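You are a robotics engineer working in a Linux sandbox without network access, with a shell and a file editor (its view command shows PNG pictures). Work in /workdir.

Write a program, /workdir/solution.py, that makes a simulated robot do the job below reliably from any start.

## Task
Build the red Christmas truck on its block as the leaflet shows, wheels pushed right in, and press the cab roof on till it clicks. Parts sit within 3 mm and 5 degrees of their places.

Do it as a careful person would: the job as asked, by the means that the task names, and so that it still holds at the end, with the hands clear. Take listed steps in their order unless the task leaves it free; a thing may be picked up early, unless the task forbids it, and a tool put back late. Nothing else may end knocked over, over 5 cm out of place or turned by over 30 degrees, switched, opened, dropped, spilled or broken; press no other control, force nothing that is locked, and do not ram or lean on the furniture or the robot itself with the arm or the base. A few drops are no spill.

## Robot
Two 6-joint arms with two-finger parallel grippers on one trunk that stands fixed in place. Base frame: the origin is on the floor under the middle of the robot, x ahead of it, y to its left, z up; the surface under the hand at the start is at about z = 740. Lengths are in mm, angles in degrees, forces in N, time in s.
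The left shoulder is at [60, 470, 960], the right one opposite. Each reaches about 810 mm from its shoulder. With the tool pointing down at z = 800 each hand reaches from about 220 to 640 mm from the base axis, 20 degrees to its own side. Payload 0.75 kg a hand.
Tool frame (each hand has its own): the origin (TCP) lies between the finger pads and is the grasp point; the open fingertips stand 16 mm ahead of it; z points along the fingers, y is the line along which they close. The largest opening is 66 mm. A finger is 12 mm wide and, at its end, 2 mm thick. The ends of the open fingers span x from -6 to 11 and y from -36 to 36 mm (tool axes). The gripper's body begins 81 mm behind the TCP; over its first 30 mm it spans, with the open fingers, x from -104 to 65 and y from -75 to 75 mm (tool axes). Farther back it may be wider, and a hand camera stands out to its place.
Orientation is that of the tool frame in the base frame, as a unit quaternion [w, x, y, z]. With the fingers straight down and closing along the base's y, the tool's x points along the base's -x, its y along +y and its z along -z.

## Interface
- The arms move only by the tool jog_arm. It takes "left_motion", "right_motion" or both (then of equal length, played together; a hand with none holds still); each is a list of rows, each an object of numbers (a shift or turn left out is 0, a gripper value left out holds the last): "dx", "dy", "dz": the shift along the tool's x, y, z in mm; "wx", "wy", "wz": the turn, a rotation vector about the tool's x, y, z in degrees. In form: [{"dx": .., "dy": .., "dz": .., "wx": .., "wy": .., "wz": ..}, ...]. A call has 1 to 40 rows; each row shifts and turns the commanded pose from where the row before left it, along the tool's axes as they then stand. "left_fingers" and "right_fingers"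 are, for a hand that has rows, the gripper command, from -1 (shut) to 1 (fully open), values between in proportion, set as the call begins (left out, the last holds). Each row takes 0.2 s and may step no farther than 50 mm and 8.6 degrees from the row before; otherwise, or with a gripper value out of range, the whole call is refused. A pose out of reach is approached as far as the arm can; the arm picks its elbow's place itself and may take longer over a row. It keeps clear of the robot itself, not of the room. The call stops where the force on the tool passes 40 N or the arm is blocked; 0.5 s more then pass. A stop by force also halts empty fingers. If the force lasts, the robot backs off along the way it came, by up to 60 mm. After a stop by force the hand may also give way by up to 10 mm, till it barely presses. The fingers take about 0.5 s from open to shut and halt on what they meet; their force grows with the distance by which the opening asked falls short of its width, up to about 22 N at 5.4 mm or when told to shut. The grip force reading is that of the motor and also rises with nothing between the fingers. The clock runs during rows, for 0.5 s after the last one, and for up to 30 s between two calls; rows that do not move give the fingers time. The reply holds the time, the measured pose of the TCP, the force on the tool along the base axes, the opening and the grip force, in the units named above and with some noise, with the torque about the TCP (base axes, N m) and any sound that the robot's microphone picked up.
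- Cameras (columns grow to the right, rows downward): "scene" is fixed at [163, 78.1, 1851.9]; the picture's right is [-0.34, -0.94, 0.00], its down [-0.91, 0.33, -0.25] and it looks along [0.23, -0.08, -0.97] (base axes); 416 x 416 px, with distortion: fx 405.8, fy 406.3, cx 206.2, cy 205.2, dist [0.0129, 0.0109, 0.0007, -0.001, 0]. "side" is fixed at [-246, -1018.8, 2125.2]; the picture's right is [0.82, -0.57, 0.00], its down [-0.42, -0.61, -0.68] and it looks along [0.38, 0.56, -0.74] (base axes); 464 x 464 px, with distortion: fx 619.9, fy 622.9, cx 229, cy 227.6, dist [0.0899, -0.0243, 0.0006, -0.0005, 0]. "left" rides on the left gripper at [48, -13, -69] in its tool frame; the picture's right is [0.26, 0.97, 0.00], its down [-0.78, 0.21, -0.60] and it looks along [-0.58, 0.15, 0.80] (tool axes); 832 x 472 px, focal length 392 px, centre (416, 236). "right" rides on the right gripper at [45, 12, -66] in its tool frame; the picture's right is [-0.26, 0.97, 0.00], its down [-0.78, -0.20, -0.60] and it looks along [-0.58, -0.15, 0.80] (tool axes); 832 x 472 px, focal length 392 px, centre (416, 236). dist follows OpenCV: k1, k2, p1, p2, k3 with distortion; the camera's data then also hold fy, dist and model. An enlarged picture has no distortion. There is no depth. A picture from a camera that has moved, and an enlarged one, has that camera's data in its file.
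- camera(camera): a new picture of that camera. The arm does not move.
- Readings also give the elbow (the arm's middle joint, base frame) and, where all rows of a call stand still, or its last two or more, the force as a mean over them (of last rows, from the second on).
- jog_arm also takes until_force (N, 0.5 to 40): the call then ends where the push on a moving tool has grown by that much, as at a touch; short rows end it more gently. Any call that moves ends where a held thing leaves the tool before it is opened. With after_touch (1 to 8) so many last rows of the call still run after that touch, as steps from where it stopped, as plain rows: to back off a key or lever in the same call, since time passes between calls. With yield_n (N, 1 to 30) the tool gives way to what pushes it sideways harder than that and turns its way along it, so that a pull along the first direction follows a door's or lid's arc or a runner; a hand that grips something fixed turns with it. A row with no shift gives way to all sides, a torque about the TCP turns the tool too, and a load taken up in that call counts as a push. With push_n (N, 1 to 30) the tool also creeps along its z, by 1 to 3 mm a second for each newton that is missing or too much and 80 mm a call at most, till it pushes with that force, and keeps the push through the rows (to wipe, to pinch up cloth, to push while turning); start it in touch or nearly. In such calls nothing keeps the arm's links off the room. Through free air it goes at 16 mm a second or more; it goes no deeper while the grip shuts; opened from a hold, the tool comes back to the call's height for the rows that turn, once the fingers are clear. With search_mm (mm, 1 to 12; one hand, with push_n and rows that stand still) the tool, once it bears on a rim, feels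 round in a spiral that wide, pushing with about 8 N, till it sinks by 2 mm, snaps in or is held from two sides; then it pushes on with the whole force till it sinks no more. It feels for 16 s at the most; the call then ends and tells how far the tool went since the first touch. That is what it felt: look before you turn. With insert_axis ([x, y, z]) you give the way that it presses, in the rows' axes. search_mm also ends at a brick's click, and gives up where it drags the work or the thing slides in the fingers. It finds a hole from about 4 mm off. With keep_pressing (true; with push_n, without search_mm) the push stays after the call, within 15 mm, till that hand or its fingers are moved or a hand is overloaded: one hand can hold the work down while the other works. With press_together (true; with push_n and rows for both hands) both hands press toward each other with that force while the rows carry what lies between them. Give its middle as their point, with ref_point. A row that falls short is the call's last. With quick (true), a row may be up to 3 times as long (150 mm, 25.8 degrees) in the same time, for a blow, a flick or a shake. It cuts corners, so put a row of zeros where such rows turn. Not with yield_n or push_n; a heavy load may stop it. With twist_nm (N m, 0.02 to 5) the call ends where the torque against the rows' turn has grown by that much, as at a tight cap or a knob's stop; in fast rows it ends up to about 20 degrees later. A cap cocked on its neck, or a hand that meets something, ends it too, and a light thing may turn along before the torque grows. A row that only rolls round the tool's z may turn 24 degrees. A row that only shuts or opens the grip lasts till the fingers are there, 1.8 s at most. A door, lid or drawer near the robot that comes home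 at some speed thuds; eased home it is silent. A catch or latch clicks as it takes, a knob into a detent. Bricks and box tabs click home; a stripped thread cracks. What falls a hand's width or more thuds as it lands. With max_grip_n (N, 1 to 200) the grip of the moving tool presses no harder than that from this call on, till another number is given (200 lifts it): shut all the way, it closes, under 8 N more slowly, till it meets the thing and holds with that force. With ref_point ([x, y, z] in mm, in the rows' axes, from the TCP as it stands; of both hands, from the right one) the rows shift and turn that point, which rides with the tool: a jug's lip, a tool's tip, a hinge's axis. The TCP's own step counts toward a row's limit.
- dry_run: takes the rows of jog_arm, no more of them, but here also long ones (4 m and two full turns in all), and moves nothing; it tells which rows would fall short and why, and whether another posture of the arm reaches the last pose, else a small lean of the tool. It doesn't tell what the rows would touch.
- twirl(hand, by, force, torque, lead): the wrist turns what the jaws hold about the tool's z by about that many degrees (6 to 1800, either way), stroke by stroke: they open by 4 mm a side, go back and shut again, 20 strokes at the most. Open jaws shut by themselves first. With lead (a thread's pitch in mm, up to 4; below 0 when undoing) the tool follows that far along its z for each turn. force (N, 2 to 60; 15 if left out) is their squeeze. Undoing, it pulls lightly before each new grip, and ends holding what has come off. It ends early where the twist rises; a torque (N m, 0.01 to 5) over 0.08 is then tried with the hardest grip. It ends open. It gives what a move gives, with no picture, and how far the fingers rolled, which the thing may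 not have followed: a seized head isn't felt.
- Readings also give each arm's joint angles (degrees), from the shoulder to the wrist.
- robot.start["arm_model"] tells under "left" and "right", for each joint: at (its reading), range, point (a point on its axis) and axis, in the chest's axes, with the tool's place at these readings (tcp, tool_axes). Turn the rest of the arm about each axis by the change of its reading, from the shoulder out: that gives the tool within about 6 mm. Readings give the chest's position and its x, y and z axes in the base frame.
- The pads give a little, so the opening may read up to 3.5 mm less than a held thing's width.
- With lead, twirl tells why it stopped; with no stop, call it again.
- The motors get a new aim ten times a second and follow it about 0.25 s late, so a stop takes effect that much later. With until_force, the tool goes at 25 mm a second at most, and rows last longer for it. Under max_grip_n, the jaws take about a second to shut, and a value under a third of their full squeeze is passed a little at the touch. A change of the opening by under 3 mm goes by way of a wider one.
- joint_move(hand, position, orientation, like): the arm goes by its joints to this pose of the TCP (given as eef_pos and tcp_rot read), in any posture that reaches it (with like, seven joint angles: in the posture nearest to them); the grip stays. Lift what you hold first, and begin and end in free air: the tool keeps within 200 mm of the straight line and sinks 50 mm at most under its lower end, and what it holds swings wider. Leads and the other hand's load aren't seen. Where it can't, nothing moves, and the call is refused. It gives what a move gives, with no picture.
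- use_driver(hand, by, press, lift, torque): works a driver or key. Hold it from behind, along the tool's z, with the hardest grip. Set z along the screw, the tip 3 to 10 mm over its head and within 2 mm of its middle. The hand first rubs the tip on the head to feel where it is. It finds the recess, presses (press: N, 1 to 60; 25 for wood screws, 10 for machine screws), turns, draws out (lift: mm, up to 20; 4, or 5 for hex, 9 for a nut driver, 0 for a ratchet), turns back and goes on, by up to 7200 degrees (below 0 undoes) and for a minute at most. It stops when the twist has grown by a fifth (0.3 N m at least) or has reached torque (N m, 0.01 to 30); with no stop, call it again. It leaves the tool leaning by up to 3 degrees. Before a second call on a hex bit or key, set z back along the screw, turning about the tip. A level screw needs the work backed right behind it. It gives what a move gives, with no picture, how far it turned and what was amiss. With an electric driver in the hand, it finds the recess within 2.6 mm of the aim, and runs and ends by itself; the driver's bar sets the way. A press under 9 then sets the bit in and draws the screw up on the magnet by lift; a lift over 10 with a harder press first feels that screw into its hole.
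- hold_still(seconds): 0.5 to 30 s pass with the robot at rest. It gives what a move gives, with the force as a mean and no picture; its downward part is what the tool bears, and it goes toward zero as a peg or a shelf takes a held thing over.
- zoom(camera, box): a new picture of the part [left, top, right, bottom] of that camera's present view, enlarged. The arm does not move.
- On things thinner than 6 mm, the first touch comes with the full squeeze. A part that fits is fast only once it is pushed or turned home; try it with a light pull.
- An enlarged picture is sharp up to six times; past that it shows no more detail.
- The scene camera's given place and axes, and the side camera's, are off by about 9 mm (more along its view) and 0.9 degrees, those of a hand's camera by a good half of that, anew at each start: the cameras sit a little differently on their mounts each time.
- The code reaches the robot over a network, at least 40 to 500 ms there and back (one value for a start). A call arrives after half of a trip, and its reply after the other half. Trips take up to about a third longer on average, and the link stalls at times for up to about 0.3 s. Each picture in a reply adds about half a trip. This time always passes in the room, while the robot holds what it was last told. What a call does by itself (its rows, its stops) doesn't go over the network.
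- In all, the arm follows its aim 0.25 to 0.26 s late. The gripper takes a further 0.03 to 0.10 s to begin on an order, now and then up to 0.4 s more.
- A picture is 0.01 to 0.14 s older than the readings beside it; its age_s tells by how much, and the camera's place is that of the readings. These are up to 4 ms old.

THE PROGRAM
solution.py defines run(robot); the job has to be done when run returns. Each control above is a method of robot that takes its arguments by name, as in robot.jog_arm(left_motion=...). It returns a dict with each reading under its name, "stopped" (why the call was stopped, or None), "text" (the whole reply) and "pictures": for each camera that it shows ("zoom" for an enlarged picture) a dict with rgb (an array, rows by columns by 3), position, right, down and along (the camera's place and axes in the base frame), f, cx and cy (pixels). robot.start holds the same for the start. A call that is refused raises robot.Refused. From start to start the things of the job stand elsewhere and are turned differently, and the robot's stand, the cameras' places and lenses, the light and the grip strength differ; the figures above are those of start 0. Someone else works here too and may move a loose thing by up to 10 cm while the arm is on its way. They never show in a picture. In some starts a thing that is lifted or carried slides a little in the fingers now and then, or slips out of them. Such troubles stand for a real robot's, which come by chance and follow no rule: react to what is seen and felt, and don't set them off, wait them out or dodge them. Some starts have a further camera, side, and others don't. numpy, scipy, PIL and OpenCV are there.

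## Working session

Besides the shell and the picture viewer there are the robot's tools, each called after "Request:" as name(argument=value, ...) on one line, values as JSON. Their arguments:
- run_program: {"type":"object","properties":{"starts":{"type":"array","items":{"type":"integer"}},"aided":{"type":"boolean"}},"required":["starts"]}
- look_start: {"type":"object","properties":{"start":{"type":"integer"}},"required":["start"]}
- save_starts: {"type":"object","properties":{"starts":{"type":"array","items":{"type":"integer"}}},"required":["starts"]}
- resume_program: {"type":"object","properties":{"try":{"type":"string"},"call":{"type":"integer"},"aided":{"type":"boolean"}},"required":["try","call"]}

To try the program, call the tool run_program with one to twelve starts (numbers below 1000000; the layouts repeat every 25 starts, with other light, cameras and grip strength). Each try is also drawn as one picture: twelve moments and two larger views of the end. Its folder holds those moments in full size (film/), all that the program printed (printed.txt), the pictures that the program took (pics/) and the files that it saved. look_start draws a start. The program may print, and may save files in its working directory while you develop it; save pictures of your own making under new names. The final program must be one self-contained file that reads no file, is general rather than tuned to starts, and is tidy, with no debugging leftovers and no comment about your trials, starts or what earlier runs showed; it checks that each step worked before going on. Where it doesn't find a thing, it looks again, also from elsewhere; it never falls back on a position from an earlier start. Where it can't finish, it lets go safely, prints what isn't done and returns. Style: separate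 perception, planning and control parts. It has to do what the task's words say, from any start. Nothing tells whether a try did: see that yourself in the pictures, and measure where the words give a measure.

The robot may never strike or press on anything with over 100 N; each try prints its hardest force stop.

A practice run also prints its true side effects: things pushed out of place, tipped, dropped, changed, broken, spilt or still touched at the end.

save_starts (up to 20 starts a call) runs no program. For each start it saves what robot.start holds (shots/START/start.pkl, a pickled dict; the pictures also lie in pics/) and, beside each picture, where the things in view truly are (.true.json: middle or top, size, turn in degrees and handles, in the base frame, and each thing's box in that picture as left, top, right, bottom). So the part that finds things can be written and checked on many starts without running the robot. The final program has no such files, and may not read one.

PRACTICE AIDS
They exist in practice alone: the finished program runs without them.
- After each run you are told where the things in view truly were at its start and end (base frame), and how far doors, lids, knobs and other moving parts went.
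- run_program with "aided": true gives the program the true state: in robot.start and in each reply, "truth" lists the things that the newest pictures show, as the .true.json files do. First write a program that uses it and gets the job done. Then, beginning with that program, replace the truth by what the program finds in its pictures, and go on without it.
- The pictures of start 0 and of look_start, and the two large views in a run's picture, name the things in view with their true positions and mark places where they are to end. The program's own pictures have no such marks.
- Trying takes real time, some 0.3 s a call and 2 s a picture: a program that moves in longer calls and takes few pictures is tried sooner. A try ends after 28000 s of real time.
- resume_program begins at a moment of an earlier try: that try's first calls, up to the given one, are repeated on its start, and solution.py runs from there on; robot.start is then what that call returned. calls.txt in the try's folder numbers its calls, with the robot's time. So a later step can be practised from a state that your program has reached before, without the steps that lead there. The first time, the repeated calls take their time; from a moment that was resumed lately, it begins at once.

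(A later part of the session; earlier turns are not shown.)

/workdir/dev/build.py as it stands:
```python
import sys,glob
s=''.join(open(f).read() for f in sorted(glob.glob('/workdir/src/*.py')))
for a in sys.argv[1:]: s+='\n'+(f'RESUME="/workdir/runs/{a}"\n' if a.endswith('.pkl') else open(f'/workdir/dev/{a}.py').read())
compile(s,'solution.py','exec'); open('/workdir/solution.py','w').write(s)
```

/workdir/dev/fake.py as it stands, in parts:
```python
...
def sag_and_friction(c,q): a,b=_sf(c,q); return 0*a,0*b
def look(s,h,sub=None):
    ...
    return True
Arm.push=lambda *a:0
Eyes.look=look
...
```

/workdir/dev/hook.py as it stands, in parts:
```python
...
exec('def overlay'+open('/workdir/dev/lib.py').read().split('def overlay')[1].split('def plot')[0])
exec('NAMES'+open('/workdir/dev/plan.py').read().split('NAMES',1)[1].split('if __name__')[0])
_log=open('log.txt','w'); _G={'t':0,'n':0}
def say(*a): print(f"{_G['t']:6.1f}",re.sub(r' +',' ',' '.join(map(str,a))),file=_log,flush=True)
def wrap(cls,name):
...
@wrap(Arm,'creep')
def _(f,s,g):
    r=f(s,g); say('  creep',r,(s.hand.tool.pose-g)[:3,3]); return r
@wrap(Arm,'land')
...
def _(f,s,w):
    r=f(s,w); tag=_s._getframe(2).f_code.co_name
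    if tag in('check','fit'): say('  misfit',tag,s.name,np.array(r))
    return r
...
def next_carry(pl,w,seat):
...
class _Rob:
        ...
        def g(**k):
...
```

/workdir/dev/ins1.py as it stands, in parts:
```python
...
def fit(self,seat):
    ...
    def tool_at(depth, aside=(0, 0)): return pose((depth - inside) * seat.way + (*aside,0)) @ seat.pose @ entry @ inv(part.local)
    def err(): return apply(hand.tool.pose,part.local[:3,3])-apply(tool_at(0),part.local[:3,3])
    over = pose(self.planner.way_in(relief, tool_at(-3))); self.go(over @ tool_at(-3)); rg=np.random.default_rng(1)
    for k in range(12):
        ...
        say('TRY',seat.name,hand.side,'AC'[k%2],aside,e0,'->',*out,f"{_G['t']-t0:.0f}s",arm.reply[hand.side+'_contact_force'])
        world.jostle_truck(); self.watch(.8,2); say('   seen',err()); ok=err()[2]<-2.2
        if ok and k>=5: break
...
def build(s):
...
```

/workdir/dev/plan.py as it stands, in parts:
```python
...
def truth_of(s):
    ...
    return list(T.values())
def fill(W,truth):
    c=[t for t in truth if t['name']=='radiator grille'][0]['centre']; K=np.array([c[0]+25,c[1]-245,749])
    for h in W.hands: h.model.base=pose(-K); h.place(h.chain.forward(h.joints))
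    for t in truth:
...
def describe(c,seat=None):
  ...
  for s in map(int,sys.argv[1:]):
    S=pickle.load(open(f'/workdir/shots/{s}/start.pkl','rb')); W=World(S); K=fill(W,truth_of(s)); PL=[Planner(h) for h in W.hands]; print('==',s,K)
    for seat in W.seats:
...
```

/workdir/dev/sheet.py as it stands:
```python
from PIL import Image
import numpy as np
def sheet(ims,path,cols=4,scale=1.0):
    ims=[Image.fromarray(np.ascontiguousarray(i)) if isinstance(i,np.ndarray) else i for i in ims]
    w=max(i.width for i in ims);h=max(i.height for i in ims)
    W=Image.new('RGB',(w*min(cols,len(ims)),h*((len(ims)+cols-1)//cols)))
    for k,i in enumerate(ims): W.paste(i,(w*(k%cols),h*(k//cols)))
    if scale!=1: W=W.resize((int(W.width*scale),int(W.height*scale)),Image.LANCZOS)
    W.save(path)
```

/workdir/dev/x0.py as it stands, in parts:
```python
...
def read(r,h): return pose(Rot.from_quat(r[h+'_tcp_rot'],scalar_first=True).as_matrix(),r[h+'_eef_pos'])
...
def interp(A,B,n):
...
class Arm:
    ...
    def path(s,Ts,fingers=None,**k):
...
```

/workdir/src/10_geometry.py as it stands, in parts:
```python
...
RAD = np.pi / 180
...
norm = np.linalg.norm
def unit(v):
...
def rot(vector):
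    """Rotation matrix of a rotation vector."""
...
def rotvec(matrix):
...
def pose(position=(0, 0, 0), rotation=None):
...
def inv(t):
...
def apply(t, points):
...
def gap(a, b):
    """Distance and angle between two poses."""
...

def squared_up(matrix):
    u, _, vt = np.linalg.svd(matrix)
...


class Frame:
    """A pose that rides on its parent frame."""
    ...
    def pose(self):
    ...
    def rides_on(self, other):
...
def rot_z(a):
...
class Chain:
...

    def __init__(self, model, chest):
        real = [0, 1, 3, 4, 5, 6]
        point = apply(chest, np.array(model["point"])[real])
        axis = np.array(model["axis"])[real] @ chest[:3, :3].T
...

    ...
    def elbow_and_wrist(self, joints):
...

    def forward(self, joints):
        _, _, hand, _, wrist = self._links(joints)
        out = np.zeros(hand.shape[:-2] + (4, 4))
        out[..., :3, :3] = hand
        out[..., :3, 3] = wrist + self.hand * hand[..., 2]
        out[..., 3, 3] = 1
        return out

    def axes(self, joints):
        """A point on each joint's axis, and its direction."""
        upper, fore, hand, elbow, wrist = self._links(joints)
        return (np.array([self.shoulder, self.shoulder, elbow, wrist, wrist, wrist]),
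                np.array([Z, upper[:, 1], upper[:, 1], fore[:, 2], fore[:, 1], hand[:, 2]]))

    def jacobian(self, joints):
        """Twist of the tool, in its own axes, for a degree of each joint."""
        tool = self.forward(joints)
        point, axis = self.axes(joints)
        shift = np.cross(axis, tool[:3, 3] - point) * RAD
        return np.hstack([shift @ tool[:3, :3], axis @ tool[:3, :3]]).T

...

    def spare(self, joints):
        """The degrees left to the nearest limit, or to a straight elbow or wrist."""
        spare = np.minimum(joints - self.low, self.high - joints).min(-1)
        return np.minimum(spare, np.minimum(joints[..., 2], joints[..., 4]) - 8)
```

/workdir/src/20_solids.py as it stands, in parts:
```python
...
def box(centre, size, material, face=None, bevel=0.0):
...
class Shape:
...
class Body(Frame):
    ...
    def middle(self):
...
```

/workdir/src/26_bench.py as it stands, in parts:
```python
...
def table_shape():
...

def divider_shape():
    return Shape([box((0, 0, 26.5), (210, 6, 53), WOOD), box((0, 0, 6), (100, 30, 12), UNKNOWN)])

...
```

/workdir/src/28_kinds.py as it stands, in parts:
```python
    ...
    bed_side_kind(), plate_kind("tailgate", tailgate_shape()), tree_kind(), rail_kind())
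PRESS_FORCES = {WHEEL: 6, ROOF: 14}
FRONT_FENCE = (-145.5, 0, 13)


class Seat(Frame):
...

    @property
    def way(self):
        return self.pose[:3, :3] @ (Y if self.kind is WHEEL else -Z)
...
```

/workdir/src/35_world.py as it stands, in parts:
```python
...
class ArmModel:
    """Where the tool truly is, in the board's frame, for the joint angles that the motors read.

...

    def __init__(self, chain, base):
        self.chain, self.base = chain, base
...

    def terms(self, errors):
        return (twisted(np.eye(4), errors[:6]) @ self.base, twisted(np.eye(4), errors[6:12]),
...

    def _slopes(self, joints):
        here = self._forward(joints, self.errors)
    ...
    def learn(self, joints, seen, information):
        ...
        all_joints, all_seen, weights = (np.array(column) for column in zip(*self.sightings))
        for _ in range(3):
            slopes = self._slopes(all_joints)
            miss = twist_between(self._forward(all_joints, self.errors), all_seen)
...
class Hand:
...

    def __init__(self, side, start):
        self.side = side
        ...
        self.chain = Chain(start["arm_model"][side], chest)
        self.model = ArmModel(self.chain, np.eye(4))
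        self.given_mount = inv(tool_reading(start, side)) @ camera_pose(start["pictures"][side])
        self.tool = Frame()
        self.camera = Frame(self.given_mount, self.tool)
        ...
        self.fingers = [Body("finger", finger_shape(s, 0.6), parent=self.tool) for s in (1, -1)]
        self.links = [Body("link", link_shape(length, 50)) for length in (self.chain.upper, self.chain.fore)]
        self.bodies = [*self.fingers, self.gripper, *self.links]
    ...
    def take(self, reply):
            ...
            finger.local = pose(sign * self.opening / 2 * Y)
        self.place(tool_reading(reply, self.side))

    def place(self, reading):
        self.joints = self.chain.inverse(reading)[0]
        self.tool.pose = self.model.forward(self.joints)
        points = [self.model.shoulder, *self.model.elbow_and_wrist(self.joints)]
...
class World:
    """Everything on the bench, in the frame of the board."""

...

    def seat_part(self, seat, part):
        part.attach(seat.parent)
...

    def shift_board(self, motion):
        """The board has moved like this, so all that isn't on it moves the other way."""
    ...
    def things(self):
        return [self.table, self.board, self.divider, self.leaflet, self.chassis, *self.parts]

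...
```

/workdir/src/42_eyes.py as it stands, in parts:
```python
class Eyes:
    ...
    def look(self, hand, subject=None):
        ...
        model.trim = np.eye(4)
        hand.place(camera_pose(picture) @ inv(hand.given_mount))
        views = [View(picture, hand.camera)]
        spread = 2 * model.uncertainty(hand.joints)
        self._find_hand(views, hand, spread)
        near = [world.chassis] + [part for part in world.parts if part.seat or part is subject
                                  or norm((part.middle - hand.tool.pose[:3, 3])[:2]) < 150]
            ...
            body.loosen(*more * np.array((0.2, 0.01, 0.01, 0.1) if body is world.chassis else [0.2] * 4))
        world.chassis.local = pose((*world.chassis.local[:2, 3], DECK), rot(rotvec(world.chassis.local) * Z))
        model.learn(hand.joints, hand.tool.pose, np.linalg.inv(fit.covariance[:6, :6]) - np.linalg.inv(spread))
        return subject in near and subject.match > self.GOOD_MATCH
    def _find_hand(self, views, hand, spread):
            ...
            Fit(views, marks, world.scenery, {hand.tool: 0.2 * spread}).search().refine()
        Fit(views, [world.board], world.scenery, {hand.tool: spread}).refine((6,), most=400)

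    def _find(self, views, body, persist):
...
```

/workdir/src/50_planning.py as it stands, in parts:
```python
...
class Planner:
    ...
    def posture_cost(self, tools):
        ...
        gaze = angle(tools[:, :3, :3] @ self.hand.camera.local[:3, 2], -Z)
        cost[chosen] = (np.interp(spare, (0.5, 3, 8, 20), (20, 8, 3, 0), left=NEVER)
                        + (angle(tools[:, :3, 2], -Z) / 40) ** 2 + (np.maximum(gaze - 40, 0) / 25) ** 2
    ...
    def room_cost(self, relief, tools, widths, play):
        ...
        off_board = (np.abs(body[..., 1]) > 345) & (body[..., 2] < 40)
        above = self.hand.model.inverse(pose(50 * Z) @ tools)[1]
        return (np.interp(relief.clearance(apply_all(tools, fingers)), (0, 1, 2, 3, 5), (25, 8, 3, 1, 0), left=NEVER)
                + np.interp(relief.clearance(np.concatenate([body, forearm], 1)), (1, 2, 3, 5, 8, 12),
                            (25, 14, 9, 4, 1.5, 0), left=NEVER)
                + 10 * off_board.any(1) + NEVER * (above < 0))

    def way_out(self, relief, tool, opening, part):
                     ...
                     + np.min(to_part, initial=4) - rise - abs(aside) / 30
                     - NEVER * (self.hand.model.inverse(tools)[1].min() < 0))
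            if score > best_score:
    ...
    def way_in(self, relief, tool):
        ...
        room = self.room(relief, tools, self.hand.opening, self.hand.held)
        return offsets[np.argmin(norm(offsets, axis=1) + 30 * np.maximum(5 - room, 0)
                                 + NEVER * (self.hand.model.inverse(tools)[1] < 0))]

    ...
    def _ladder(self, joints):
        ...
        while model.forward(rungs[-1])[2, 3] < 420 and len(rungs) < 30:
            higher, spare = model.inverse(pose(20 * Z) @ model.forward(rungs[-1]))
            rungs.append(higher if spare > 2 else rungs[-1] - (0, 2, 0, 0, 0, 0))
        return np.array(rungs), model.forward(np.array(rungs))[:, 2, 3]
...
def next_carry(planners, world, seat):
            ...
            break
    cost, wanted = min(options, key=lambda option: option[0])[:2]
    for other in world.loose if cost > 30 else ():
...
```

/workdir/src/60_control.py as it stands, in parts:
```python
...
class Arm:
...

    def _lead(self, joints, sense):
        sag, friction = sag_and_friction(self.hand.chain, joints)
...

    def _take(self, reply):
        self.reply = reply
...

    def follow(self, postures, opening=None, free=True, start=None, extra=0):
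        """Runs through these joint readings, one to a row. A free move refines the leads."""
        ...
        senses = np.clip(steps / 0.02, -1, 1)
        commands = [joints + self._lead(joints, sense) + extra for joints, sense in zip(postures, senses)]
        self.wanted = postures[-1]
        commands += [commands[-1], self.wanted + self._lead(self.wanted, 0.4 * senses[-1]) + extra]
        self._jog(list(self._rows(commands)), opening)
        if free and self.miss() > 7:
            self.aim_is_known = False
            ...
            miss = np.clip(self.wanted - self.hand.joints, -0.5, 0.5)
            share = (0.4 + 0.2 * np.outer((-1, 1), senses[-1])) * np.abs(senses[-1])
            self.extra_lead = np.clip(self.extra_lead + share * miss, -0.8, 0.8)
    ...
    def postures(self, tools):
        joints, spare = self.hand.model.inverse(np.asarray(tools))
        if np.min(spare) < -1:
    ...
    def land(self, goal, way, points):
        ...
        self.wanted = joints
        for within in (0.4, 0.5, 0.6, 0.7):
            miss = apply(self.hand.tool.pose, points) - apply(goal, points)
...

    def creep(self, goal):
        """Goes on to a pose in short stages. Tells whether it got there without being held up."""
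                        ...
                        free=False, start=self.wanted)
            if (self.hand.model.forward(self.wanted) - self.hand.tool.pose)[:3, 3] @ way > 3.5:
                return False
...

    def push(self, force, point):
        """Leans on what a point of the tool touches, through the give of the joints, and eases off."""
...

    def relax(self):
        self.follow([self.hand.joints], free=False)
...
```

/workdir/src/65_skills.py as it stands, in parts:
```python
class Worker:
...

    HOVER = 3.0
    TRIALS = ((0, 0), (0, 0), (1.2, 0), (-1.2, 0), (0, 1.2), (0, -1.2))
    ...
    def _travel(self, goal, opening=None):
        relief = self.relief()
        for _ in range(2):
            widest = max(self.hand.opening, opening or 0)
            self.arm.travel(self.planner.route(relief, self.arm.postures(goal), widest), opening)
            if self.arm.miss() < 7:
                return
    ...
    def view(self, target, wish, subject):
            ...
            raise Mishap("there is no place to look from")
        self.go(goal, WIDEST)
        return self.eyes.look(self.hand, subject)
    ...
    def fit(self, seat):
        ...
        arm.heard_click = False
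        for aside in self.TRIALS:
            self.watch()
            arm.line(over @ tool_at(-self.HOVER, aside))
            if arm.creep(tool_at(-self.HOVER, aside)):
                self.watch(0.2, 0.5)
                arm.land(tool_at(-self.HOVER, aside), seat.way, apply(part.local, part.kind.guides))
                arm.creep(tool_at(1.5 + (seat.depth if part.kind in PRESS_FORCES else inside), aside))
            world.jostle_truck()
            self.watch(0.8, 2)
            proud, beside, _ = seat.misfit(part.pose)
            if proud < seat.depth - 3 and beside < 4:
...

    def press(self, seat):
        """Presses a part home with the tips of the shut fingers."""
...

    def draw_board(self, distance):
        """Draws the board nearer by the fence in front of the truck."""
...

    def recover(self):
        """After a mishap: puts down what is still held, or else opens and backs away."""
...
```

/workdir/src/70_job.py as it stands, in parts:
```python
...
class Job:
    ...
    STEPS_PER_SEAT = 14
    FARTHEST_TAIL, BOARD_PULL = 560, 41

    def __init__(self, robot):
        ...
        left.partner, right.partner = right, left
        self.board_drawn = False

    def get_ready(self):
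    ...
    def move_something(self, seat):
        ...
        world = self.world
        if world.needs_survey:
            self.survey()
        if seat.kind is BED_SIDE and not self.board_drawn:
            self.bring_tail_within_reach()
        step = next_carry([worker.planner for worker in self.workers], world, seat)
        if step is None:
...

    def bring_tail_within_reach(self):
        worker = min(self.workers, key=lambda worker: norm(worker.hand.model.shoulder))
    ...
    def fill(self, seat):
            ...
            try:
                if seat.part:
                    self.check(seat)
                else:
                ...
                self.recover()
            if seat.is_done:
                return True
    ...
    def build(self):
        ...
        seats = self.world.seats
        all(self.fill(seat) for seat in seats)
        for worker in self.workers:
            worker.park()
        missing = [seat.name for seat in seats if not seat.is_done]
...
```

```bash
cd /workdir && cat > dev/a2.py <<'E'
exec(open('/workdir/dev/lib.py').read())
for st in (1,12):
  R=pickle.load(open(f'/workdir/runs/020_start{st}/rec.pkl','rb')); S=pickle.load(open(f"/workdir/shots/{st}/start.pkl",'rb')); C={s:Hand(s,S).chain for s in('left','right')}
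  for side in C:
    P=np.array([(C[side].forward(r['q']),C[side].forward(a['q'])) for a,r in zip(R,R[1:]) if r['k']=='look' and a['k']=='jog' and a['side']==r['side']==side and a['tag'][-1]=='follow'])
    A=np.vstack([np.c_[T[:3,:3],np.eye(3)] for T in P[:,0]]); y=(P[:,0]-P[:,1])[:,:3,3].ravel(); x=np.linalg.lstsq(A,y,rcond=None)[0]
    w=rotvec(P[:,0]@np.linalg.inv(P[:,1])).ravel(); xw=np.linalg.lstsq(A,w,rcond=None)[0]
    m=S['arm_model'][side]
    print(st,side,x,(y-A@x).std().round(2),'rot',xw,(w-A@xw).std().round(3),'tcp-eef',np.array(m['tcp'])@np.array(S['chest axes'])+S['chest position']-S[side+'_eef_pos'])
print(S['pictures']['left']['right'].tolist(),S['pictures']['left']['position'].tolist(),m,S['chest position'],S['chest axes'],S['right_joint angles'])
E
python dev/a2.py | sed 's/  */ /g'
```

```text
1 left [ 0.15 0.77 -0.05 -0.13 -0.77 -0.08] 0.26 rot [-0.13 -0.02 -0.09 -0.02 0.03 -0.07] 0.05 tcp-eef [ 0.1 -0.2 -0.1]
1 right [ 0.6 -0.05 -0.53 0.44 -0.01 -0.56] 0.15 rot [ 0.06 -0.03 -0.42 -0.02 -0.06 -0.35] 0.045 tcp-eef [0.1 0. 0. ]
12 left [-0.38 0.03 -0.4 -0.39 -0.08 -0.39] 0.18 rot [ 0.11 0.09 -0.15 0.08 -0.08 -0.15] 0.046 tcp-eef [ 0. 0.1 -0.1]
12 right [ 0.41 0.55 -1.09 0.59 -0.29 -0.87] 0.17 rot [ 0.02 -0.01 0.07 0.02 -0.11 0.12] 0.058 tcp-eef [ 0.1 0.2 -0.1]
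[-0.2536, 0.9672, 0.0127] [334.0, 227.1, 1111.1] {'at': [52.58, 19.52, 0.0, 65.13, 0.02, 96.27, 52.25], 'range': [[-175.0, 175.0], [-104.0, 70.0], [0.0, 0.0], [2.0, 178.0], [-175.0, 175.0], [-105.0, 126.0], [-175.0, 175.0]], 'point': [[60.0, -470.0, -48.0], [60.0, -470.0, 0.0], [60.0, -470.0, 0.0], [155.0, -345.8, 262.8], [276.0, -187.6, 281.5], [336.5, -108.6, 290.8], [335.5, -109.9, 186.1]], 'axis': [[0.0, 0.0, 1.0], [-0.7942, 0.6077, 0.0], [0.0, 0.0, 0.0], [-0.7942, 0.6077, 0.0], [0.605, 0.7907, 0.0933], [-0.7942, 0.6076, 0.0003], [-0.0099, -0.0125, -0.9999]], 'slides': [False, False, False, False, False, False, False], 'tcp': [334.6, -111.1, 91.1], 'tool_axes': [[-0.9999, -0.005, 0.0092], [-0.0051, 0.9999, -0.0125], [-0.0091, -0.0125, -0.9999]]} [-0.0, 0.1, 960.0] [[1.0, 0.0, 0.0], [0.0, 1.0, 0.0], [0.0, 0.0, 1.0]] [52.6, 19.5, 0.0, 65.1, 0.0, 96.3, 52.2]
```

```bash
cd /workdir && cat > dev/a3.py <<'E'
exec(open('/workdir/dev/lib.py').read())
from scipy.optimize import least_squares
for d in sys.argv[1:]:
  R=pickle.load(open(f'/workdir/runs/{d}/rec.pkl','rb')); S=pickle.load(open(f"/workdir/shots/{int(d.split('start')[1])%25}/start.pkl",'rb'))
  for side in('left','right'):
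    c=Hand(side,S).chain; J=[r for r in R if r['k']=='jog' and r['side']==side and r['cmd'] is not None]
    M=[(a['cmd'][-1],r) for a,r in zip(J,J[1:]) if r['tag'][-1]=='follow' and r['tag'][-2] in('line','travel','land') and gap(c.forward(r['q']),c.forward(r['want']))[0]<9 and abs(r['q'][0])<70 and r['q'][2]>25]
    N=9; C=np.array([np.vstack([[p]*N,r['cmd']])[-N:] for p,r in M]); Q=np.array([r['q'] for p,r in M]); Q0=np.array([r['q0'] for p,r in M]); SF=np.array([sag_and_friction(c,q) for q in Q]); W=np.array([r['want'] for p,r in M])
    def sim(x):
        q=Q0.copy(); f=C[:,0].copy(); sag=SF[:,0]+np.r_[0,x[1:3],0,0,0]; fr=SF[:,1]*np.r_[x[5],x[3:5],x[6],x[6],x[6]]
        for k in range(1,N+3):
            for u in np.linspace(.1,1,10):
                a=C[:,min(k,N)-1]*(1-u)+C[:,min(k,N-1)]*u; f+=(a-f)*(1-np.exp(-.02/x[0])); e=f-sag-q; q+=(e-np.clip(e,-fr,fr))*(1-np.exp(-.02/x[7]))
        return q
    def cyl(q):
        e=(c.forward(q)-c.forward(Q))[:,:3,3]; return np.einsum('nji,nj->ni',rot_z(Q[:,0]*RAD),e)
    o=least_squares(lambda x:cyl(sim(x)).ravel(),[.1,0,0,1,1,1,1,.1],loss='soft_l1',f_scale=.5,bounds=([.01,-1,-1,0,0,0,0,.01],[1,1,1,3,3,4,4,1]))
    print(d,side,len(M),o.x,'miss rms',np.sqrt((cyl(W)**2).mean(0)),'model rms',np.sqrt((cyl(sim(o.x))**2).mean(0)),'med',np.median(abs(cyl(W)),0),np.median(abs(cyl(sim(o.x))),0))
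E
python dev/a3.py 020_start1 020_start12| sed 's/  */ /g'
```

```text
020_start1 left 39 [ 0.13 -0.05 0.03 0.88 0.33 0.5 0.86 0.05] miss rms [0.68 0.81 1.86] model rms [0.76 0.82 1.28] med [0.55 0.61 1.14] [0.48 0.61 0.8 ]
020_start1 right 27 [ 0.01 -0.41 -0.01 1.12 0.4 1.15 0.65 0.16] miss rms [1.03 0.44 2.04] model rms [0.94 0.58 1.8 ] med [0.54 0.31 0.75] [0.72 0.3 1.13]
020_start12 left 31 [ 0.04 0.02 -0.1 0.95 0.62 1.58 0.47 0.09] miss rms [0.9 0.88 0.95] model rms [0.73 1.17 1.63] med [0.46 0.47 0.77] [0.5 0.32 0.38]
020_start12 right 28 [ 0.02 -0.44 -0.07 1.19 0.32 1.24 1.18 0.01] miss rms [1.07 0.78 2.93] model rms [0.79 0.79 2.57] med [0.79 0.51 1.61] [0.41 0.42 1.09]
```

```bash
cd /workdir && cat > dev/a2.py <<'E'
exec(open('/workdir/dev/lib.py').read())
R=pickle.load(open(f'/workdir/runs/020_start12/rec.pkl','rb')); S=pickle.load(open(f"/workdir/shots/12/start.pkl",'rb')); c=Hand('right',S).chain
for r in R:
    if r['k']=='jog' and r['side']=='right' and r['cmd'] is not None and r['tag'][-1]=='follow':
        sag,fr=sag_and_friction(c,r['q']); g=lambda q:f'{q[1]:5.2f} {q[2]:5.2f} |'
        print(r['tag'][-2][:4],len(r['cmd']),g(r['want']-r['q0']),g(r['cmd'][-2]-sag-r['want']),g(r['cmd'][-2]-sag-r['q']),round((c.forward(r['q'])-c.forward(r['want']))[2,3],1))
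E
python dev/a2.py | sed 's/  */ /g'
```

```text
trav 21 -28.40 45.57 | -0.53 0.44 | -0.61 0.55 | 0.1
trav 37 55.20 -65.78 | 0.97 -0.42 | 1.02 -0.01 | 3.0
trav 29 -31.74 68.25 | 0.71 0.58 | 0.90 0.16 | -0.5
line 5 4.07 -0.25 | 0.85 -0.26 | 0.63 -0.15 | -1.1
line 5 2.84 -0.76 | 0.73 -0.20 | 0.93 -0.65 | -0.3
line 3 0.20 -0.46 | 0.73 -0.20 | 0.90 -0.52 | 0.1
line 8 -3.79 -1.25 | -0.76 -0.20 | -1.21 -0.50 | -4.9
trav 18 36.33 -72.71 | 0.93 0.29 | 0.04 1.07 | -5.7
line 3 -0.55 0.06 | -1.43 0.59 | -1.72 0.50 | -4.0
line 4 -0.41 1.67 | -1.60 0.53 | -1.62 -0.01 | -3.2
fit 6 0.23 0.33 | 0.56 0.24 | 0.74 -0.26 | -0.7
line 9 -4.67 3.72 | -1.60 0.24 | -1.48 -0.04 | -0.5
line 3 0.34 0.62 | 0.57 0.07 | 0.58 -0.00 | 0.0
line 5 0.62 0.29 | 0.58 0.03 | 0.66 0.18 | 1.6
fit 6 0.42 0.86 | 0.63 0.12 | 0.59 0.40 | 1.3
line 8 -2.26 -0.79 | -1.50 -0.43 | -1.64 -0.59 | -2.3
line 3 0.62 -0.47 | 0.60 -0.53 | 0.90 -0.33 | 4.5
line 7 0.98 0.46 | 0.78 0.13 | 0.73 -0.00 | -1.2
fit 6 0.31 0.54 | 0.75 0.05 | 0.64 0.41 | 0.7
line 9 -1.82 -2.64 | -1.53 -0.43 | -1.47 -0.49 | 0.2
line 3 0.57 0.13 | 0.76 0.04 | 0.72 0.08 | -0.1
line 5 0.61 0.38 | 0.73 0.06 | 0.76 -0.14 | -1.2
fit 6 0.40 0.44 | 0.75 -0.06 | 0.82 0.14 | 2.0
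line 8 -1.45 -2.22 | -1.50 -0.50 | -1.80 -0.24 | -1.6
line 3 0.40 0.12 | 0.69 -0.00 | 0.39 0.49 | -0.7
line 5 0.18 1.13 | 0.51 0.29 | 0.64 0.35 | 1.5
fit 6 0.50 0.71 | 0.59 0.33 | 0.77 -0.02 | 0.1
line 9 -1.56 -3.17 | -1.71 -0.23 | -1.59 -0.18 | 1.7
line 3 0.80 -0.16 | 0.60 -0.20 | 0.88 -0.23 | 3.3
line 6 0.60 0.92 | 0.77 0.33 | 0.73 0.09 | -1.9
fit 6 0.38 0.33 | 0.75 0.19 | 0.80 0.19 | 1.0
line 5 0.91 -0.12 | 0.75 -0.27 | 0.64 0.23 | 1.6
rela 3 0.00 0.00 | -0.42 -0.04 | -0.41 -0.04 | 0.1
line 8 -5.94 3.03 | -1.57 0.19 | -0.73 -0.00 | 8.3
trav 15 1.77 -15.12 | 0.72 -0.27 | 0.95 -0.15 | 2.7
trav 28 -51.35 66.19 | -1.09 0.21 | -0.62 0.44 | 3.8
```

```bash
cd /workdir && cat > dev/a2.py <<'E'
exec(open('/workdir/dev/lib.py').read())
R=pickle.load(open(f'/workdir/runs/020_start12/rec.pkl','rb')); S=pickle.load(open(f"/workdir/shots/12/start.pkl",'rb'))
q=[r['q'] for r in R if r['k']=='jog' and r['side']=='left' and r['tag'][-1]=='fit'][-1]
for side,q in [('left',q),('left',[-63.3,29.9,119.8,84.3,40.1,44.1]),('left',[-82.4,57.5,61,53,64.4,73.4]),('left',[-81.2,43.6,88.3,58,56.2,62]),('right',[83,40.6,96.4,-80.3,67.7,-46.3])]:
    h=Hand(side,S); T=h.chain.forward(np.array(q)); print(side,np.round(q),'wrist',h.chain.elbow_and_wrist(np.array(q))[1].round(),[ (lambda P:P[P[:,0].argmin()].round())(apply(T,h.gripper.shape.solids[i].corners)) for i in (0,3,6)])
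E
python dev/a2.py | sed 's/  */ /g;s/array//g'; python -c "
from PIL import Image; Image.open('/workdir/runs/020_start12/film.png').size; im=Image.open('/workdir/shots/0/pics/'+[f for f in __import__('os').listdir('/workdir/shots/0/pics') if 'side' in f and f.endswith('png')][0]); im.save('/tmp/a.png')"
```

```text
left [-75. 42. 91. 52. 50. 70.] wrist [174. 60. 981.] [([215., -13., 888.]), ([139., 40., 852.]), ([122., 60., 985.])]
left [-63. 30. 120. 84. 40. 44.] wrist [197. 199. 966.] [([248., 122., 881.]), ([178., 175., 834.]), ([145., 199., 963.])]
left [-82. 58. 61. 53. 64. 73.] wrist [129. -47. 981.] [([ 181., -125., 897.]), ([112., -71., 849.]), ([ 77., -46., 977.])]
left [-81. 44. 88. 58. 56. 62.] wrist [126. 41. 981.] [([177., -36., 896.]), ([107., 17., 849.]), ([ 75., 42., 979.])]
right [ 83. 41. 96. -80. 68. -46.] wrist [109. -69. 973.] [([186., 10., 913.]), ([134., -44., 887.]), ([ 62., -71., 951.])]
```

View /tmp/a.png

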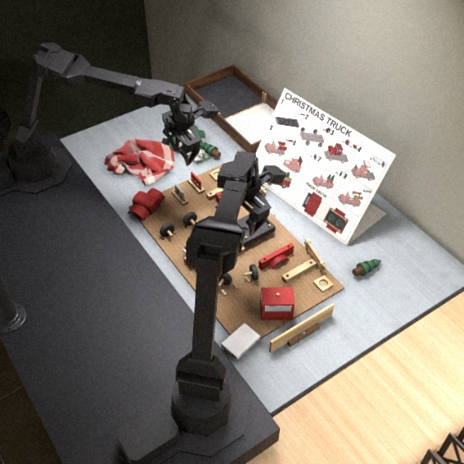

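```bash
cd /workdir
cat > dev/ed.py <<'E'
import glob
def ed(n,*pairs):
    f=glob.glob(f'/workdir/src/{n}_*.py')[0] if isinstance(n,int) else n; s=open(f).read()
    for a,b in zip(pairs[::2],pairs[1::2]):
        if isinstance(a,tuple):
            assert s.count(a[0])==1,(f,a[0],s.count(a[0])); i=s.index(a[0]); j=s.index(a[1],i+1) if a[1] else len(s); s=s[:i]+b+s[j:]
        else:
            assert s.count(a)==1,(f,a,s.count(a)); s=s.replace(a,b)
    open(f,'w').write(s)
E
cat > /tmp/e.py <<'E'
import sys; sys.path.insert(0,'/workdir/dev'); from ed import ed
ed(10,'''    """

    def __init__(self, model, chest):''','''    """

    LEAST_ELBOW, LEAST_WRIST = 20, 8

    def __init__(self, model, chest):''',
("    def spare(self, joints)",None),'''    def spare(self, joints):
        """The degrees left to the nearest limit, or to a nearly straight elbow or wrist."""
        bent = np.minimum(joints[..., 2] - self.LEAST_ELBOW, joints[..., 4] - self.LEAST_WRIST)
        return np.minimum(bent, np.minimum(joints - self.low, self.high - joints).min(-1))

    def eased(self, tool):
        """The pose, leant a little about the TCP if the elbow would otherwise be too straight."""
        longest = (self.upper + self.fore) * np.cos((self.LEAST_ELBOW + 0.5) / 2 * RAD)
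        reach = tool[:3, 3] - self.shoulder
        lean, turned = rot(0.2 * unit(np.cross(tool[:3, 2], reach))), tool[:3, :3]
        for _ in range(60):
            if norm(reach - self.hand * turned[:, 2]) < longest:
                break
            turned = lean @ turned
        return pose(tool[:3, 3], turned)
''')
ed(26,"def divider_shape",'''def platform_shape():
    """What the arms stand on, in the robot's base frame, with the margin that the robot keeps."""
    return Shape([box((0, 0, 800), (366, 1200, 100), ROBOT)])


def divider_shape''')
ed(28,"PRESS_FORCES = {WHEEL: 6, ROOF: 14}\nFRONT_FENCE = (-145.5, 0, 13)","PRESS_FORCES = {WHEEL: 6, ROOF: 14}\nWEIGHTS = {CAB: 2.6, HOOD: 0.9, ROOF: 0.5, BED_SIDE: 0.4}\nFRONT_FENCE = (-146.5, 0, 12)")
ed(35,("    def __init__(self, chain, base):","    def terms"),'''    def __init__(self, chain, bench):
        self.chain, self.bench, self.base = chain, bench, np.eye(4)
        self.errors = np.zeros(len(self.SPREAD))
        self.covariance = np.diag(self.SPREAD ** 2)
        self.sightings = []
        self.trim = np.eye(4)

''',
"Where the tool truly is, in the board's frame, for","Where the tool truly is for",
("    def forward(self, joints):","    def _slopes"),'''    def forward(self, joints):
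        return self.bench.pose @ self._forward(joints, self.errors) @ self.trim

    def inverse(self, where, ease=False):
        base, tool, offsets = self.terms(self.errors)
        where = inv(self.bench.pose @ base) @ where @ inv(tool @ self.trim)
        joints, spare = self.chain.inverse(self.chain.eased(where) if ease else where)
        joints = joints - offsets
        return joints, np.minimum(spare, self.chain.spare(joints) + 2)

    def elbow_and_wrist(self, joints):
        base, _, offsets = self.terms(self.errors)
        return [apply(self.bench.pose @ base, point)
                for point in self.chain.elbow_and_wrist(joints + offsets)]

    @property
    def shoulder(self):
        return apply(self.bench.pose @ self.terms(self.errors)[0], self.chain.shoulder)

''',
"def __init__(self, side, start):","def __init__(self, side, start, bench):","ArmModel(self.chain, np.eye(4))","ArmModel(self.chain, bench)","self.tool = Frame()","self.tool = Frame(parent=bench)",
'Body("link", link_shape(length, 50)) for','Body("link", link_shape(length, 50), parent=bench)\n                      for',
("        self.place(tool_reading(reply, self.side))","        self.tool.pose ="),'''        self.joints = self.chain.inverse(tool_reading(reply, self.side))[0]
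        self.place()

    def place(self):
''',
('    """Everything on the bench, in',"    def seat_part"),'''    """Everything in the frame of the board. What stays put when the board slides rides on `bench`."""

    def __init__(self, start):
        self.bench = Frame()
        self.table = Body("table", table_shape(), parent=self.bench)
        self.platform = Body("platform", platform_shape(), parent=self.bench)
        self.divider = Body("divider", divider_shape(), pose((-15, -348, -9)), self.bench)
        self.leaflet = Body("leaflet", leaflet_shape(), pose((340, 0, -9)), self.bench)
        self.scene_camera = Frame(parent=self.bench)
        self.hands = [Hand(side, start, self.bench) for side in ("left", "right")]
        self.board = Body("board", board_shape())
        self.chassis = Movable("chassis", chassis_shape(), pose(DECK * Z))
        self.seats = truck_seats(self.chassis)
        self.parts = []
        self.needs_survey, self.board_has_slid = True, False

    def place_robot(self, base):
        self.platform.local = base
        for hand in self.hands:
            hand.model.base = base
            hand.place()

''',
("    def shift_board(","    @property\n    def loose"),'''    def shift_bench(self, motion):
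        """The board has slid, so that seen from it all else has moved like this."""
        self.bench.local = motion @ self.bench.local
        for part in self.loose:
            if np.any(np.abs(part.middle[:2]) > self.board.shape.high[:2]):
                part.local = motion @ part.local
            part.loosen(1, 0.5, 1, 1)

''',
"return [self.table, self.board, self.divider, self.leaflet, self.chassis, *self.parts]","return [self.table, self.platform, self.board, self.divider, self.leaflet, self.chassis,\n                *self.parts]")
ed(10,"def squared_up",'''def levelled(t, height=0):
    """The pose without its tilt, at this height."""
    return pose((*t[:2, 3], height), rot(rotvec(t) * Z))


def squared_up''')
ed(42,"hand.place(camera_pose(picture) @ inv(hand.given_mount))","hand.place()",
"        self._find_hand(views, hand, spread)\n",'''        if world.board_has_slid or self._find_hand(views, hand, spread) < 0.5:
            self._find_bench(views, hand, spread)
''',
"pose((*world.chassis.local[:2, 3], DECK), rot(rotvec(world.chassis.local) * Z))","levelled(world.chassis.local, DECK)",
"model.learn(hand.joints, hand.tool.pose, np","model.learn(hand.joints, hand.tool.local,\n                    np",
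"        Fit(views, [world.board], world.scenery, {hand.tool: spread}).refine((6,), most=400)\n",'''        fit = Fit(views, [world.board], world.scenery, {hand.tool: spread}).refine((6,), most=400)
        match, count = fit.support()
        return match if count > 2 * self.FEWEST_POINTS else 1

    def _find_bench(self, views, hand, spread):
        """Finds out how far the board has slid on the table."""
        world = self.world
        hand.place()
        before = world.bench.local
        marks = [world.board] + [body for body in world.things if body.rides_on(world.chassis)]
        for across, swivel in ((8, 1.5), (2, 0.5)):
            fit = Fit(views, marks, world.scenery, {world.bench: (across, across, 1, 0.1, 0.1, swivel)})
            fit.search(2500).refine()
        motion, world.bench.local = levelled(world.bench.local @ inv(before)), before
        if fit.support(world.board)[0] > 0.55:
            world.shift_bench(motion)
            world.board_has_slid = False
        self._find_hand(views, hand, spread)
''')
ed(50,"np.interp(spare, (0.5, 3, 8, 20), (20, 8, 3, 0), left=NEVER)","np.interp(spare, (0, 3, 8, 18), (9, 5, 2, 0), left=NEVER)",
"        above = self.hand.model.inverse(pose(50 * Z) @ tools)[1]\n","", " + NEVER * (above < 0))",")",
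"- NEVER * (self.hand.model.inverse(tools)[1].min() < 0))","- NEVER * (self.hand.model.inverse(tools[-1], ease=True)[1] < 0))",
'''30 * np.maximum(5 - room, 0)
                                 + NEVER * (self.hand.model.inverse(tools)[1] < 0))]''',"30 * np.maximum(5 - room, 0))]",
"model.forward(rungs[-1]))\n            rungs.append(higher if spare > 2 else","model.forward(rungs[-1]), ease=True)\n            rungs.append(higher if spare > 0 else",
"    cost, wanted = min(options","    if not options:\n        return None\n    cost, wanted = min(options")
ed(60,("    def _lead(","    def _take"),'''    def _give(self, joints, force, point=(0, 0, 0)):
        """The lead of each joint with which a point of the tool exerts this force."""
        force = force @ self.hand.model.forward(joints)[:3, :3]
        jacobian = self.hand.chain.jacobian(joints)
        return self.GIVE * (force @ jacobian[:3] / RAD + np.cross(point, force) @ jacobian[3:]) / 1000

    def _lead(self, joints, sense):
        sag, friction = sag_and_friction(self.hand.chain, joints)
        if self.hand.held:
            load = self._give(joints, WEIGHTS.get(self.hand.held.kind, 0.2) * Z)
            sag, friction = sag + load, friction + np.abs(load) * (0, 0.55, 0.2, 0, 0, 0)
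        falling, rising = self.extra_lead
        return sag + sense * friction + (rising + falling) / 2 + sense * (rising - falling) / 2

''',
"free=True, start=None, extra=0):","free=True, start=None):","self._lead(joints, sense) + extra for","self._lead(joints, sense) for","0.4 * senses[-1]) + extra]","0.4 * senses[-1])]",
"if free and self.miss() > 7:","if free and self.miss() > self.FAR_OFF:","    ROW = (","    FAR_OFF = 9\n    ROW = (",
"(0.4 + 0.2 * np.outer","(0.17 + 0.13 * np.outer",
"for within in (0.4, 0.5, 0.6, 0.7):","for within in (0.5, 0.6, 0.8):",
"    def creep(self, goal):","    def creep(self, goal, lag=4):","@ way > 3.5:","@ way > lag:",
("    def push(","    def relax"),'''    def scrub(self, goal, size):
        """Bears lightly down towards a pose while the wrist rubs to and fro, so that pegs find their holes."""
        self.wanted = self.postures(goal)
        beat = np.arange(13)[:, None]
        sway = (0.2, 0, 0, 0.3, 1, 0.7) * np.sin(beat * (0.63, 0, 0, 1.57, np.pi, 1.26) + (0, 0, 0, 0.8, 1.57, 0))
        sway = sway * np.minimum(1, (12 - beat) / 3)
        lead = self._lead(self.wanted, np.array([0, 1, 0.2, 0, 0, 0]))
        self._jog(list(self._rows(self.wanted + lead + size * sway)))

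    def push(self, force, point):
        """Leans on what a point of the tool touches, through the give of the joints, and eases off."""
        joints = self.hand.joints
        lead = self._give(joints, force, point)
        self.follow([joints + share * lead for share in (0.4, 0.8, 1)], free=False)
        self.relax()

    def drag(self, goal, most):
        """Slides what the fingers hold to a pose, with as much force as it takes, up to `most`."""
        opening, force = self.hand.opening, np.zeros(3)
        while abs(self.hand.opening - opening) < 3 and norm(force) < most:
            left = (goal - self.hand.tool.pose)[:3, 3] * (1, 1, 0)
            if norm(left) < 2.5 or left @ force < 0:
                break
            stage = pose(left * (min(1, 12 / norm(left)) - 1)) @ goal
            joints = self.postures(stage)
            self.follow(np.linspace(self.wanted, joints + self._give(joints, force, PAD), 4)[1:],
                        free=False, start=self.wanted)
            force = force + 0.15 * (stage - self.hand.tool.pose)[:3, 3] * (1, 1, 0)
        self.follow(np.linspace(self.wanted, self.hand.joints, 4)[1:], free=False, start=self.wanted)

''',
("        joints, spare = self.hand.model.inverse(np.asarray(tools))","            raise"),'''        if np.ndim(tools) == 3:
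            return np.array([self.postures(tool) for tool in tools])
        joints, spare = self.hand.model.inverse(tools, ease=True)
        if spare < -3:
''')
ed(65,"HOVER = 3.0","HOVER = 4.0","if self.arm.miss() < 7:","if self.arm.miss() < Arm.FAR_OFF:","        for _ in range(2):\n            widest","        for _ in range(3):\n            widest",
"self.go(goal, WIDEST)","self.go(goal, None if self.hand.held else WIDEST)",
("        over = pose(self.planner.way_in","            world.jostle_truck()"),'''        for aside in self.TRIALS:
            if world.chassis.doubt > 1.5:
                self.view(world.chassis.middle, -Z, world.chassis)
            self.go(pose(self.planner.way_in(relief, tool_at(-self.HOVER))) @ tool_at(-self.HOVER))
            self.watch()
            if arm.creep(tool_at(-self.HOVER, aside), lag=6):
                self.watch(0.2, 0.5)
                arm.land(tool_at(-self.HOVER, aside), seat.way, apply(part.local, part.kind.guides))
                self._work_in(tool_at(0, aside), seat, seat.depth if part.kind in PRESS_FORCES else inside)
''',
"    def press(self, seat):",'''    def _work_in(self, mouth, seat, wanted):
        """Slides the held part from the seat's mouth to this depth, and rubs it about where it sticks."""
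        if seat.kind is WHEEL:
            self.arm.creep(pose((wanted + 1.5) * seat.way) @ mouth)
            return
        foot, depth, stalls = self.hand.held.local[:3, 3], 0, 0
        while depth < wanted - 1.2 and stalls < (2 if depth > 3 else 4):
            goal = pose(min(max(2 * depth, 0) + 4.5, wanted + 1.5) * seat.way) @ mouth
            if stalls:
                self.arm.scrub(goal, 0.5 * stalls)
            else:
                self.arm.creep(goal)
            before, depth = max(depth, 0), (apply(self.hand.tool.pose, foot) - apply(mouth, foot)) @ seat.way
            stalls = 0 if depth > before + 1.8 else stalls + 1

    def press(self, seat):''',
("    def draw_board(","    def recover"),'''    def slide_board(self, shift):
        """Slides the board over the table by the fence in front of the truck."""
        hand, arm, world = self.hand, self.arm, self.world
        tools = np.array([tool for tool, _, _ in pinches([FRONT_FENCE], Y, 40, leans=range(-40, 1, 3))])
        platform_then = Body("platform", world.platform.shape, pose(-shift) @ world.platform.pose)
        relief = Relief([platform_then if body is world.board else body for body in world.things])
        best = self.planner.best_of(relief, tools, 40, play=PICK_PLAY)
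        if best is None:
            raise Mishap("there is no room to take hold of the board")
        self.go(pose(-6 * X) @ tools[best] @ pose(-35 * Z), 40 + PICK_PLAY)
        self.eyes.look(hand)
        arm.line(tools[best], 6, free=False)
        arm.grip()
        if abs(hand.opening - 39) > 3:
            raise Mishap("the fingers missed the fence")
        before = hand.tool.pose
        try:
            arm.drag(pose(shift) @ before, 24)
        finally:
            world.shift_bench(pose((apply(before, PAD) - apply(hand.tool.pose, PAD)) * (1, 1, 0)))
            world.board_has_slid = world.needs_survey = True
        arm.set_fingers(40 + PICK_PLAY)
        arm.line(pose(-6 * X) @ hand.tool.pose @ pose(-35 * Z), 8)
        self.view(world.chassis.middle, -Z, world.chassis)

''')
ed(70,"    FARTHEST_TAIL, BOARD_PULL = 560, 41\n","    EASY_REACH = 360\n","        self.board_drawn = False\n","",
"        if world.needs_survey:\n            self.survey()\n        if seat.kind is BED_SIDE and not self.board_drawn:\n            self.bring_tail_within_reach()\n","        if seat.kind is BED_SIDE:\n            self.bring_tail_within_reach()\n        if world.needs_survey:\n            self.survey()\n",
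("    def bring_tail_within_reach","    def fill"),'''    def slide_board(self, shift):
        min(self.workers, key=lambda worker: norm(worker.hand.model.shoulder)).slide_board(shift)

    def bring_tail_within_reach(self):
        """Over the cab the arms don't reach far, so a distant board is drawn nearer for a while."""
        excess = -np.mean([hand.model.shoulder[0] for hand in self.world.hands]) - self.EASY_REACH
        if excess > 25:
            self.slide_board(-excess * X)

    def put_board_back(self):
        for _ in range(3):
            if norm(self.world.bench.pose[:3, 3]) > 8:
                self.attempt(lambda: self.slide_board(self.world.bench.pose[:3, 3]), "the board")

    def attempt(self, step, subject):
        """Runs a step, and clears up if it goes wrong. Tells whether it went well."""
        try:
            step()
            return True
        except (Mishap, self.robot.Refused) as mishap:
            print(f"At {subject}: {mishap}.")
            self.recover()
            return False

''',
("            try:\n                if seat.part:","            if seat.is_done"),'''            step = self.check if seat.part else self.move_something
            self.attempt(lambda: step(seat), f"the {seat.name}")
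''',
"        all(self.fill(seat) for seat in seats)\n","        all(self.fill(seat) for seat in seats)\n        self.put_board_back()\n")
ed('/workdir/dev/plan.py',"    for h in W.hands: h.model.base=pose(-K); h.place(h.chain.forward(h.joints))","    W.place_robot(pose(-K))")
ed('/workdir/dev/hook.py',"def _(f,s,g):\n    r=f(s,g); say('  creep',r,(s.hand.tool.pose-g)[:3,3]); return r","""def _(f,s,g,**k):
    r=f(s,g,**k); say('  creep',r,(s.hand.tool.pose-g)[:3,3]); return r
@wrap(Arm,'scrub')
def _(f,s,g,a): f(s,g,a); say('  scrub',a,(s.hand.tool.pose-g)[:3,3])
@wrap(World,'shift_bench')
def _(f,s,m): f(s,m); say('BENCH',m[:3,3],rotvec(m),s.bench.pose[:3,3])""",
"if tag in('check','fit'):","if tag in('check','fit') and r[1]+r[2]>1e-3:")
E
python /tmp/e.py && cat > dev/plan3.py <<'E'
exec(open('/workdir/dev/plan.py').read().split('if __name__')[0])
for s in map(int,sys.argv[1:]):
    S=pickle.load(open(f'/workdir/shots/{s}/start.pkl','rb')); W=World(S); K=fill(W,truth_of(s)); PL=[Planner(h) for h in W.hands]; print('==',s,K)
    for seat in W.seats:
        if seat.kind is BED_SIDE and K[0]>440: W.shift_bench(pose((K[0]-420)*X)); K[0]=420
        for _ in range(5):
            if not any(p.kind is seat.kind for p in W.loose): r=None; break
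            r=next_carry(PL,W,seat)
            if r is None: print(seat.name,'NONE'); break
            p,c,last=r
            if c.cost>13 or not last: print(f'{seat.name}: {p.name if p.kind is not seat.kind else ""} {c.cost:.0f}',re.sub(r'\.? +',' ',describe(c,seat)) if last else 'rest')
            p.pose=c.goal
            if last: break
        if r is None: p=Part(seat.kind,seat.pose); W.parts.append(p)
        p.pose=seat.pose; W.seat_part(seat,p)
E
python dev/plan3.py 1 23 & python dev/plan3.py 19 8 > /tmp/o; wait; cat /tmp/o
```

```text
== 1 [425. -50. 749.]
left bed side:  9 rest
== 19 [525.   0. 749.]Traceback (most recent call last):
  File "/workdir/dev/plan3.py", line 8, in <module>
    r=next_carry(PL,W,seat)
  File "/workdir/src/50_planning.py", line 379, in next_carry
    cost, carries = plan_to_seat(planners, world.things, part, seat)
                    ~~~~~~~~~~~~^^^^^^^^^^^^^^^^^^^^^^^^^^^^^^^^^^^^
  File "/workdir/src/50_planning.py", line 367, in plan_to_seat
    return plan_carries(planners, relief, part, entries(seat), lead_in)
                                                ~~~~~~~^^^^^^
  File "/workdir/src/50_planning.py", line 325, in entries
    out.append((out[3][0] @ tipped, 5 + abs(lean) + 3 * abs(pitch)))
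                ~~~^^^
IndexError: list index out of range
Traceback (most recent call last):
  File "/workdir/dev/plan3.py", line 8, in <module>
    r=next_carry(PL,W,seat)
  File "/workdir/src/50_planning.py", line 379, in next_carry
    cost, carries = plan_to_seat(planners, world.things, part, seat)
                    ~~~~~~~~~~~~^^^^^^^^^^^^^^^^^^^^^^^^^^^^^^^^^^^^
  File "/workdir/src/50_planning.py", line 367, in plan_to_seat
    return plan_carries(planners, relief, part, entries(seat), lead_in)
                                                ~~~~~~~^^^^^^
  File "/workdir/src/50_planning.py", line 325, in entries
    out.append((out[3][0] @ tipped, 5 + abs(lean) + 3 * abs(pitch)))
                ~~~^^^
IndexError: list index out of range
```

```bash
cd /workdir && python - <<'E'
import sys; sys.path.insert(0,'/workdir/dev'); from ed import ed
ed(50,"for short in (0, 2, 4, 7) if short <= seat.depth - 5]","for short in np.linspace(0, min(7, seat.depth - 5), 4)]")
E
python dev/plan3.py 1 23 & python dev/plan3.py 19 8 > /tmp/o; wait; cat /tmp/o
```

```text
== 1 [425. -50. 749.]
left bed side:  9 rest
tailgate:  14 l w6 tilt45 gaze11 skew5 spare1 at[ 0 0 39.] short2/0
== 23 [425.   0. 749.]
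rear right wheel: bed side 6 rest
== 19 [525.   0. 749.]
== 8 [525. -50. 749.]
rear left wheel:  16 l w46 tilt36 gaze26 skew30 spare3 at[-1 -7 -2.] short2/0
right bed side:  20 rest
```

```bash
cd /workdir && python - <<'E'
import sys; sys.path.insert(0,'/workdir/dev'); from ed import ed
ed(10,"LEAST_ELBOW, LEAST_WRIST = 20, 8","LEAST_ELBOW, EASY_ELBOW, LEAST_WRIST = 12, 20, 8","(self.LEAST_ELBOW + 0.5) / 2","self.EASY_ELBOW / 2")
ed(35,"self.chain.spare(joints) + 2)","self.chain.spare(joints))")
ed(50,"np.interp(spare, (0, 3, 8, 18), (9, 5, 2, 0), left=NEVER)","np.interp(spare, (0.5, 3, 8, 20), (20, 10, 3, 0), left=NEVER)\n                        + np.interp(joints[:, 2], (20, 35), (5, 0))")
ed(60,"if spare < -3:","if spare < -1:")
E
python dev/build.py hook truthsurvey; python dev/fake.py 8 | grep -v == | uniq | head
```

```text
Traceback (most recent call last):
  File "/workdir/dev/fake.py", line 32, in <module>
    run(R()); print(os.popen('grep -c . log.txt; grep -E "==|MISHAP|PRESS|END" log.txt | cut -c1-130 | uniq -f1 | head -24').read())
        ~^^
  File "/workdir/dev/fake.py", line 8, in __init__
    s.start=pickle.load(open(f'/workdir/shots/{S}/start.pkl','rb')); s.r=dict(s.start); s.r.update(text='',stopped=None,time=0); s.H={k:Hand(k,s.start) for k in('left','right')}; s.cmd={}
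                                                                                                                                        ~~~~^^^^^^^^^^^
TypeError: Hand.__init__() missing 1 required positional argument: 'bench'
```

```bash
cd /workdir && sed -i 's/Hand(k,s.start)/Hand(k,s.start,Frame())/; s/^Arm.push=/Arm._give=lambda *a:np.zeros(6)\nArm.push=/' dev/fake.py; python dev/fake.py 8 | grep -v == | uniq | head; grep BENCH /tmp/fake_start8/log.txt
```

```text
The truck is built.
129
 354.1 PRESS roof
 928.3 END cpu 14 MB 184

 459.8 BENCH [105. -0. -0.] [0. 0. 0.] [105. -0. 0.]
 913.1 BENCH [-104.9 0.1 0. ] [0. 0. 0.] [0.1 0.1 0. ]
```

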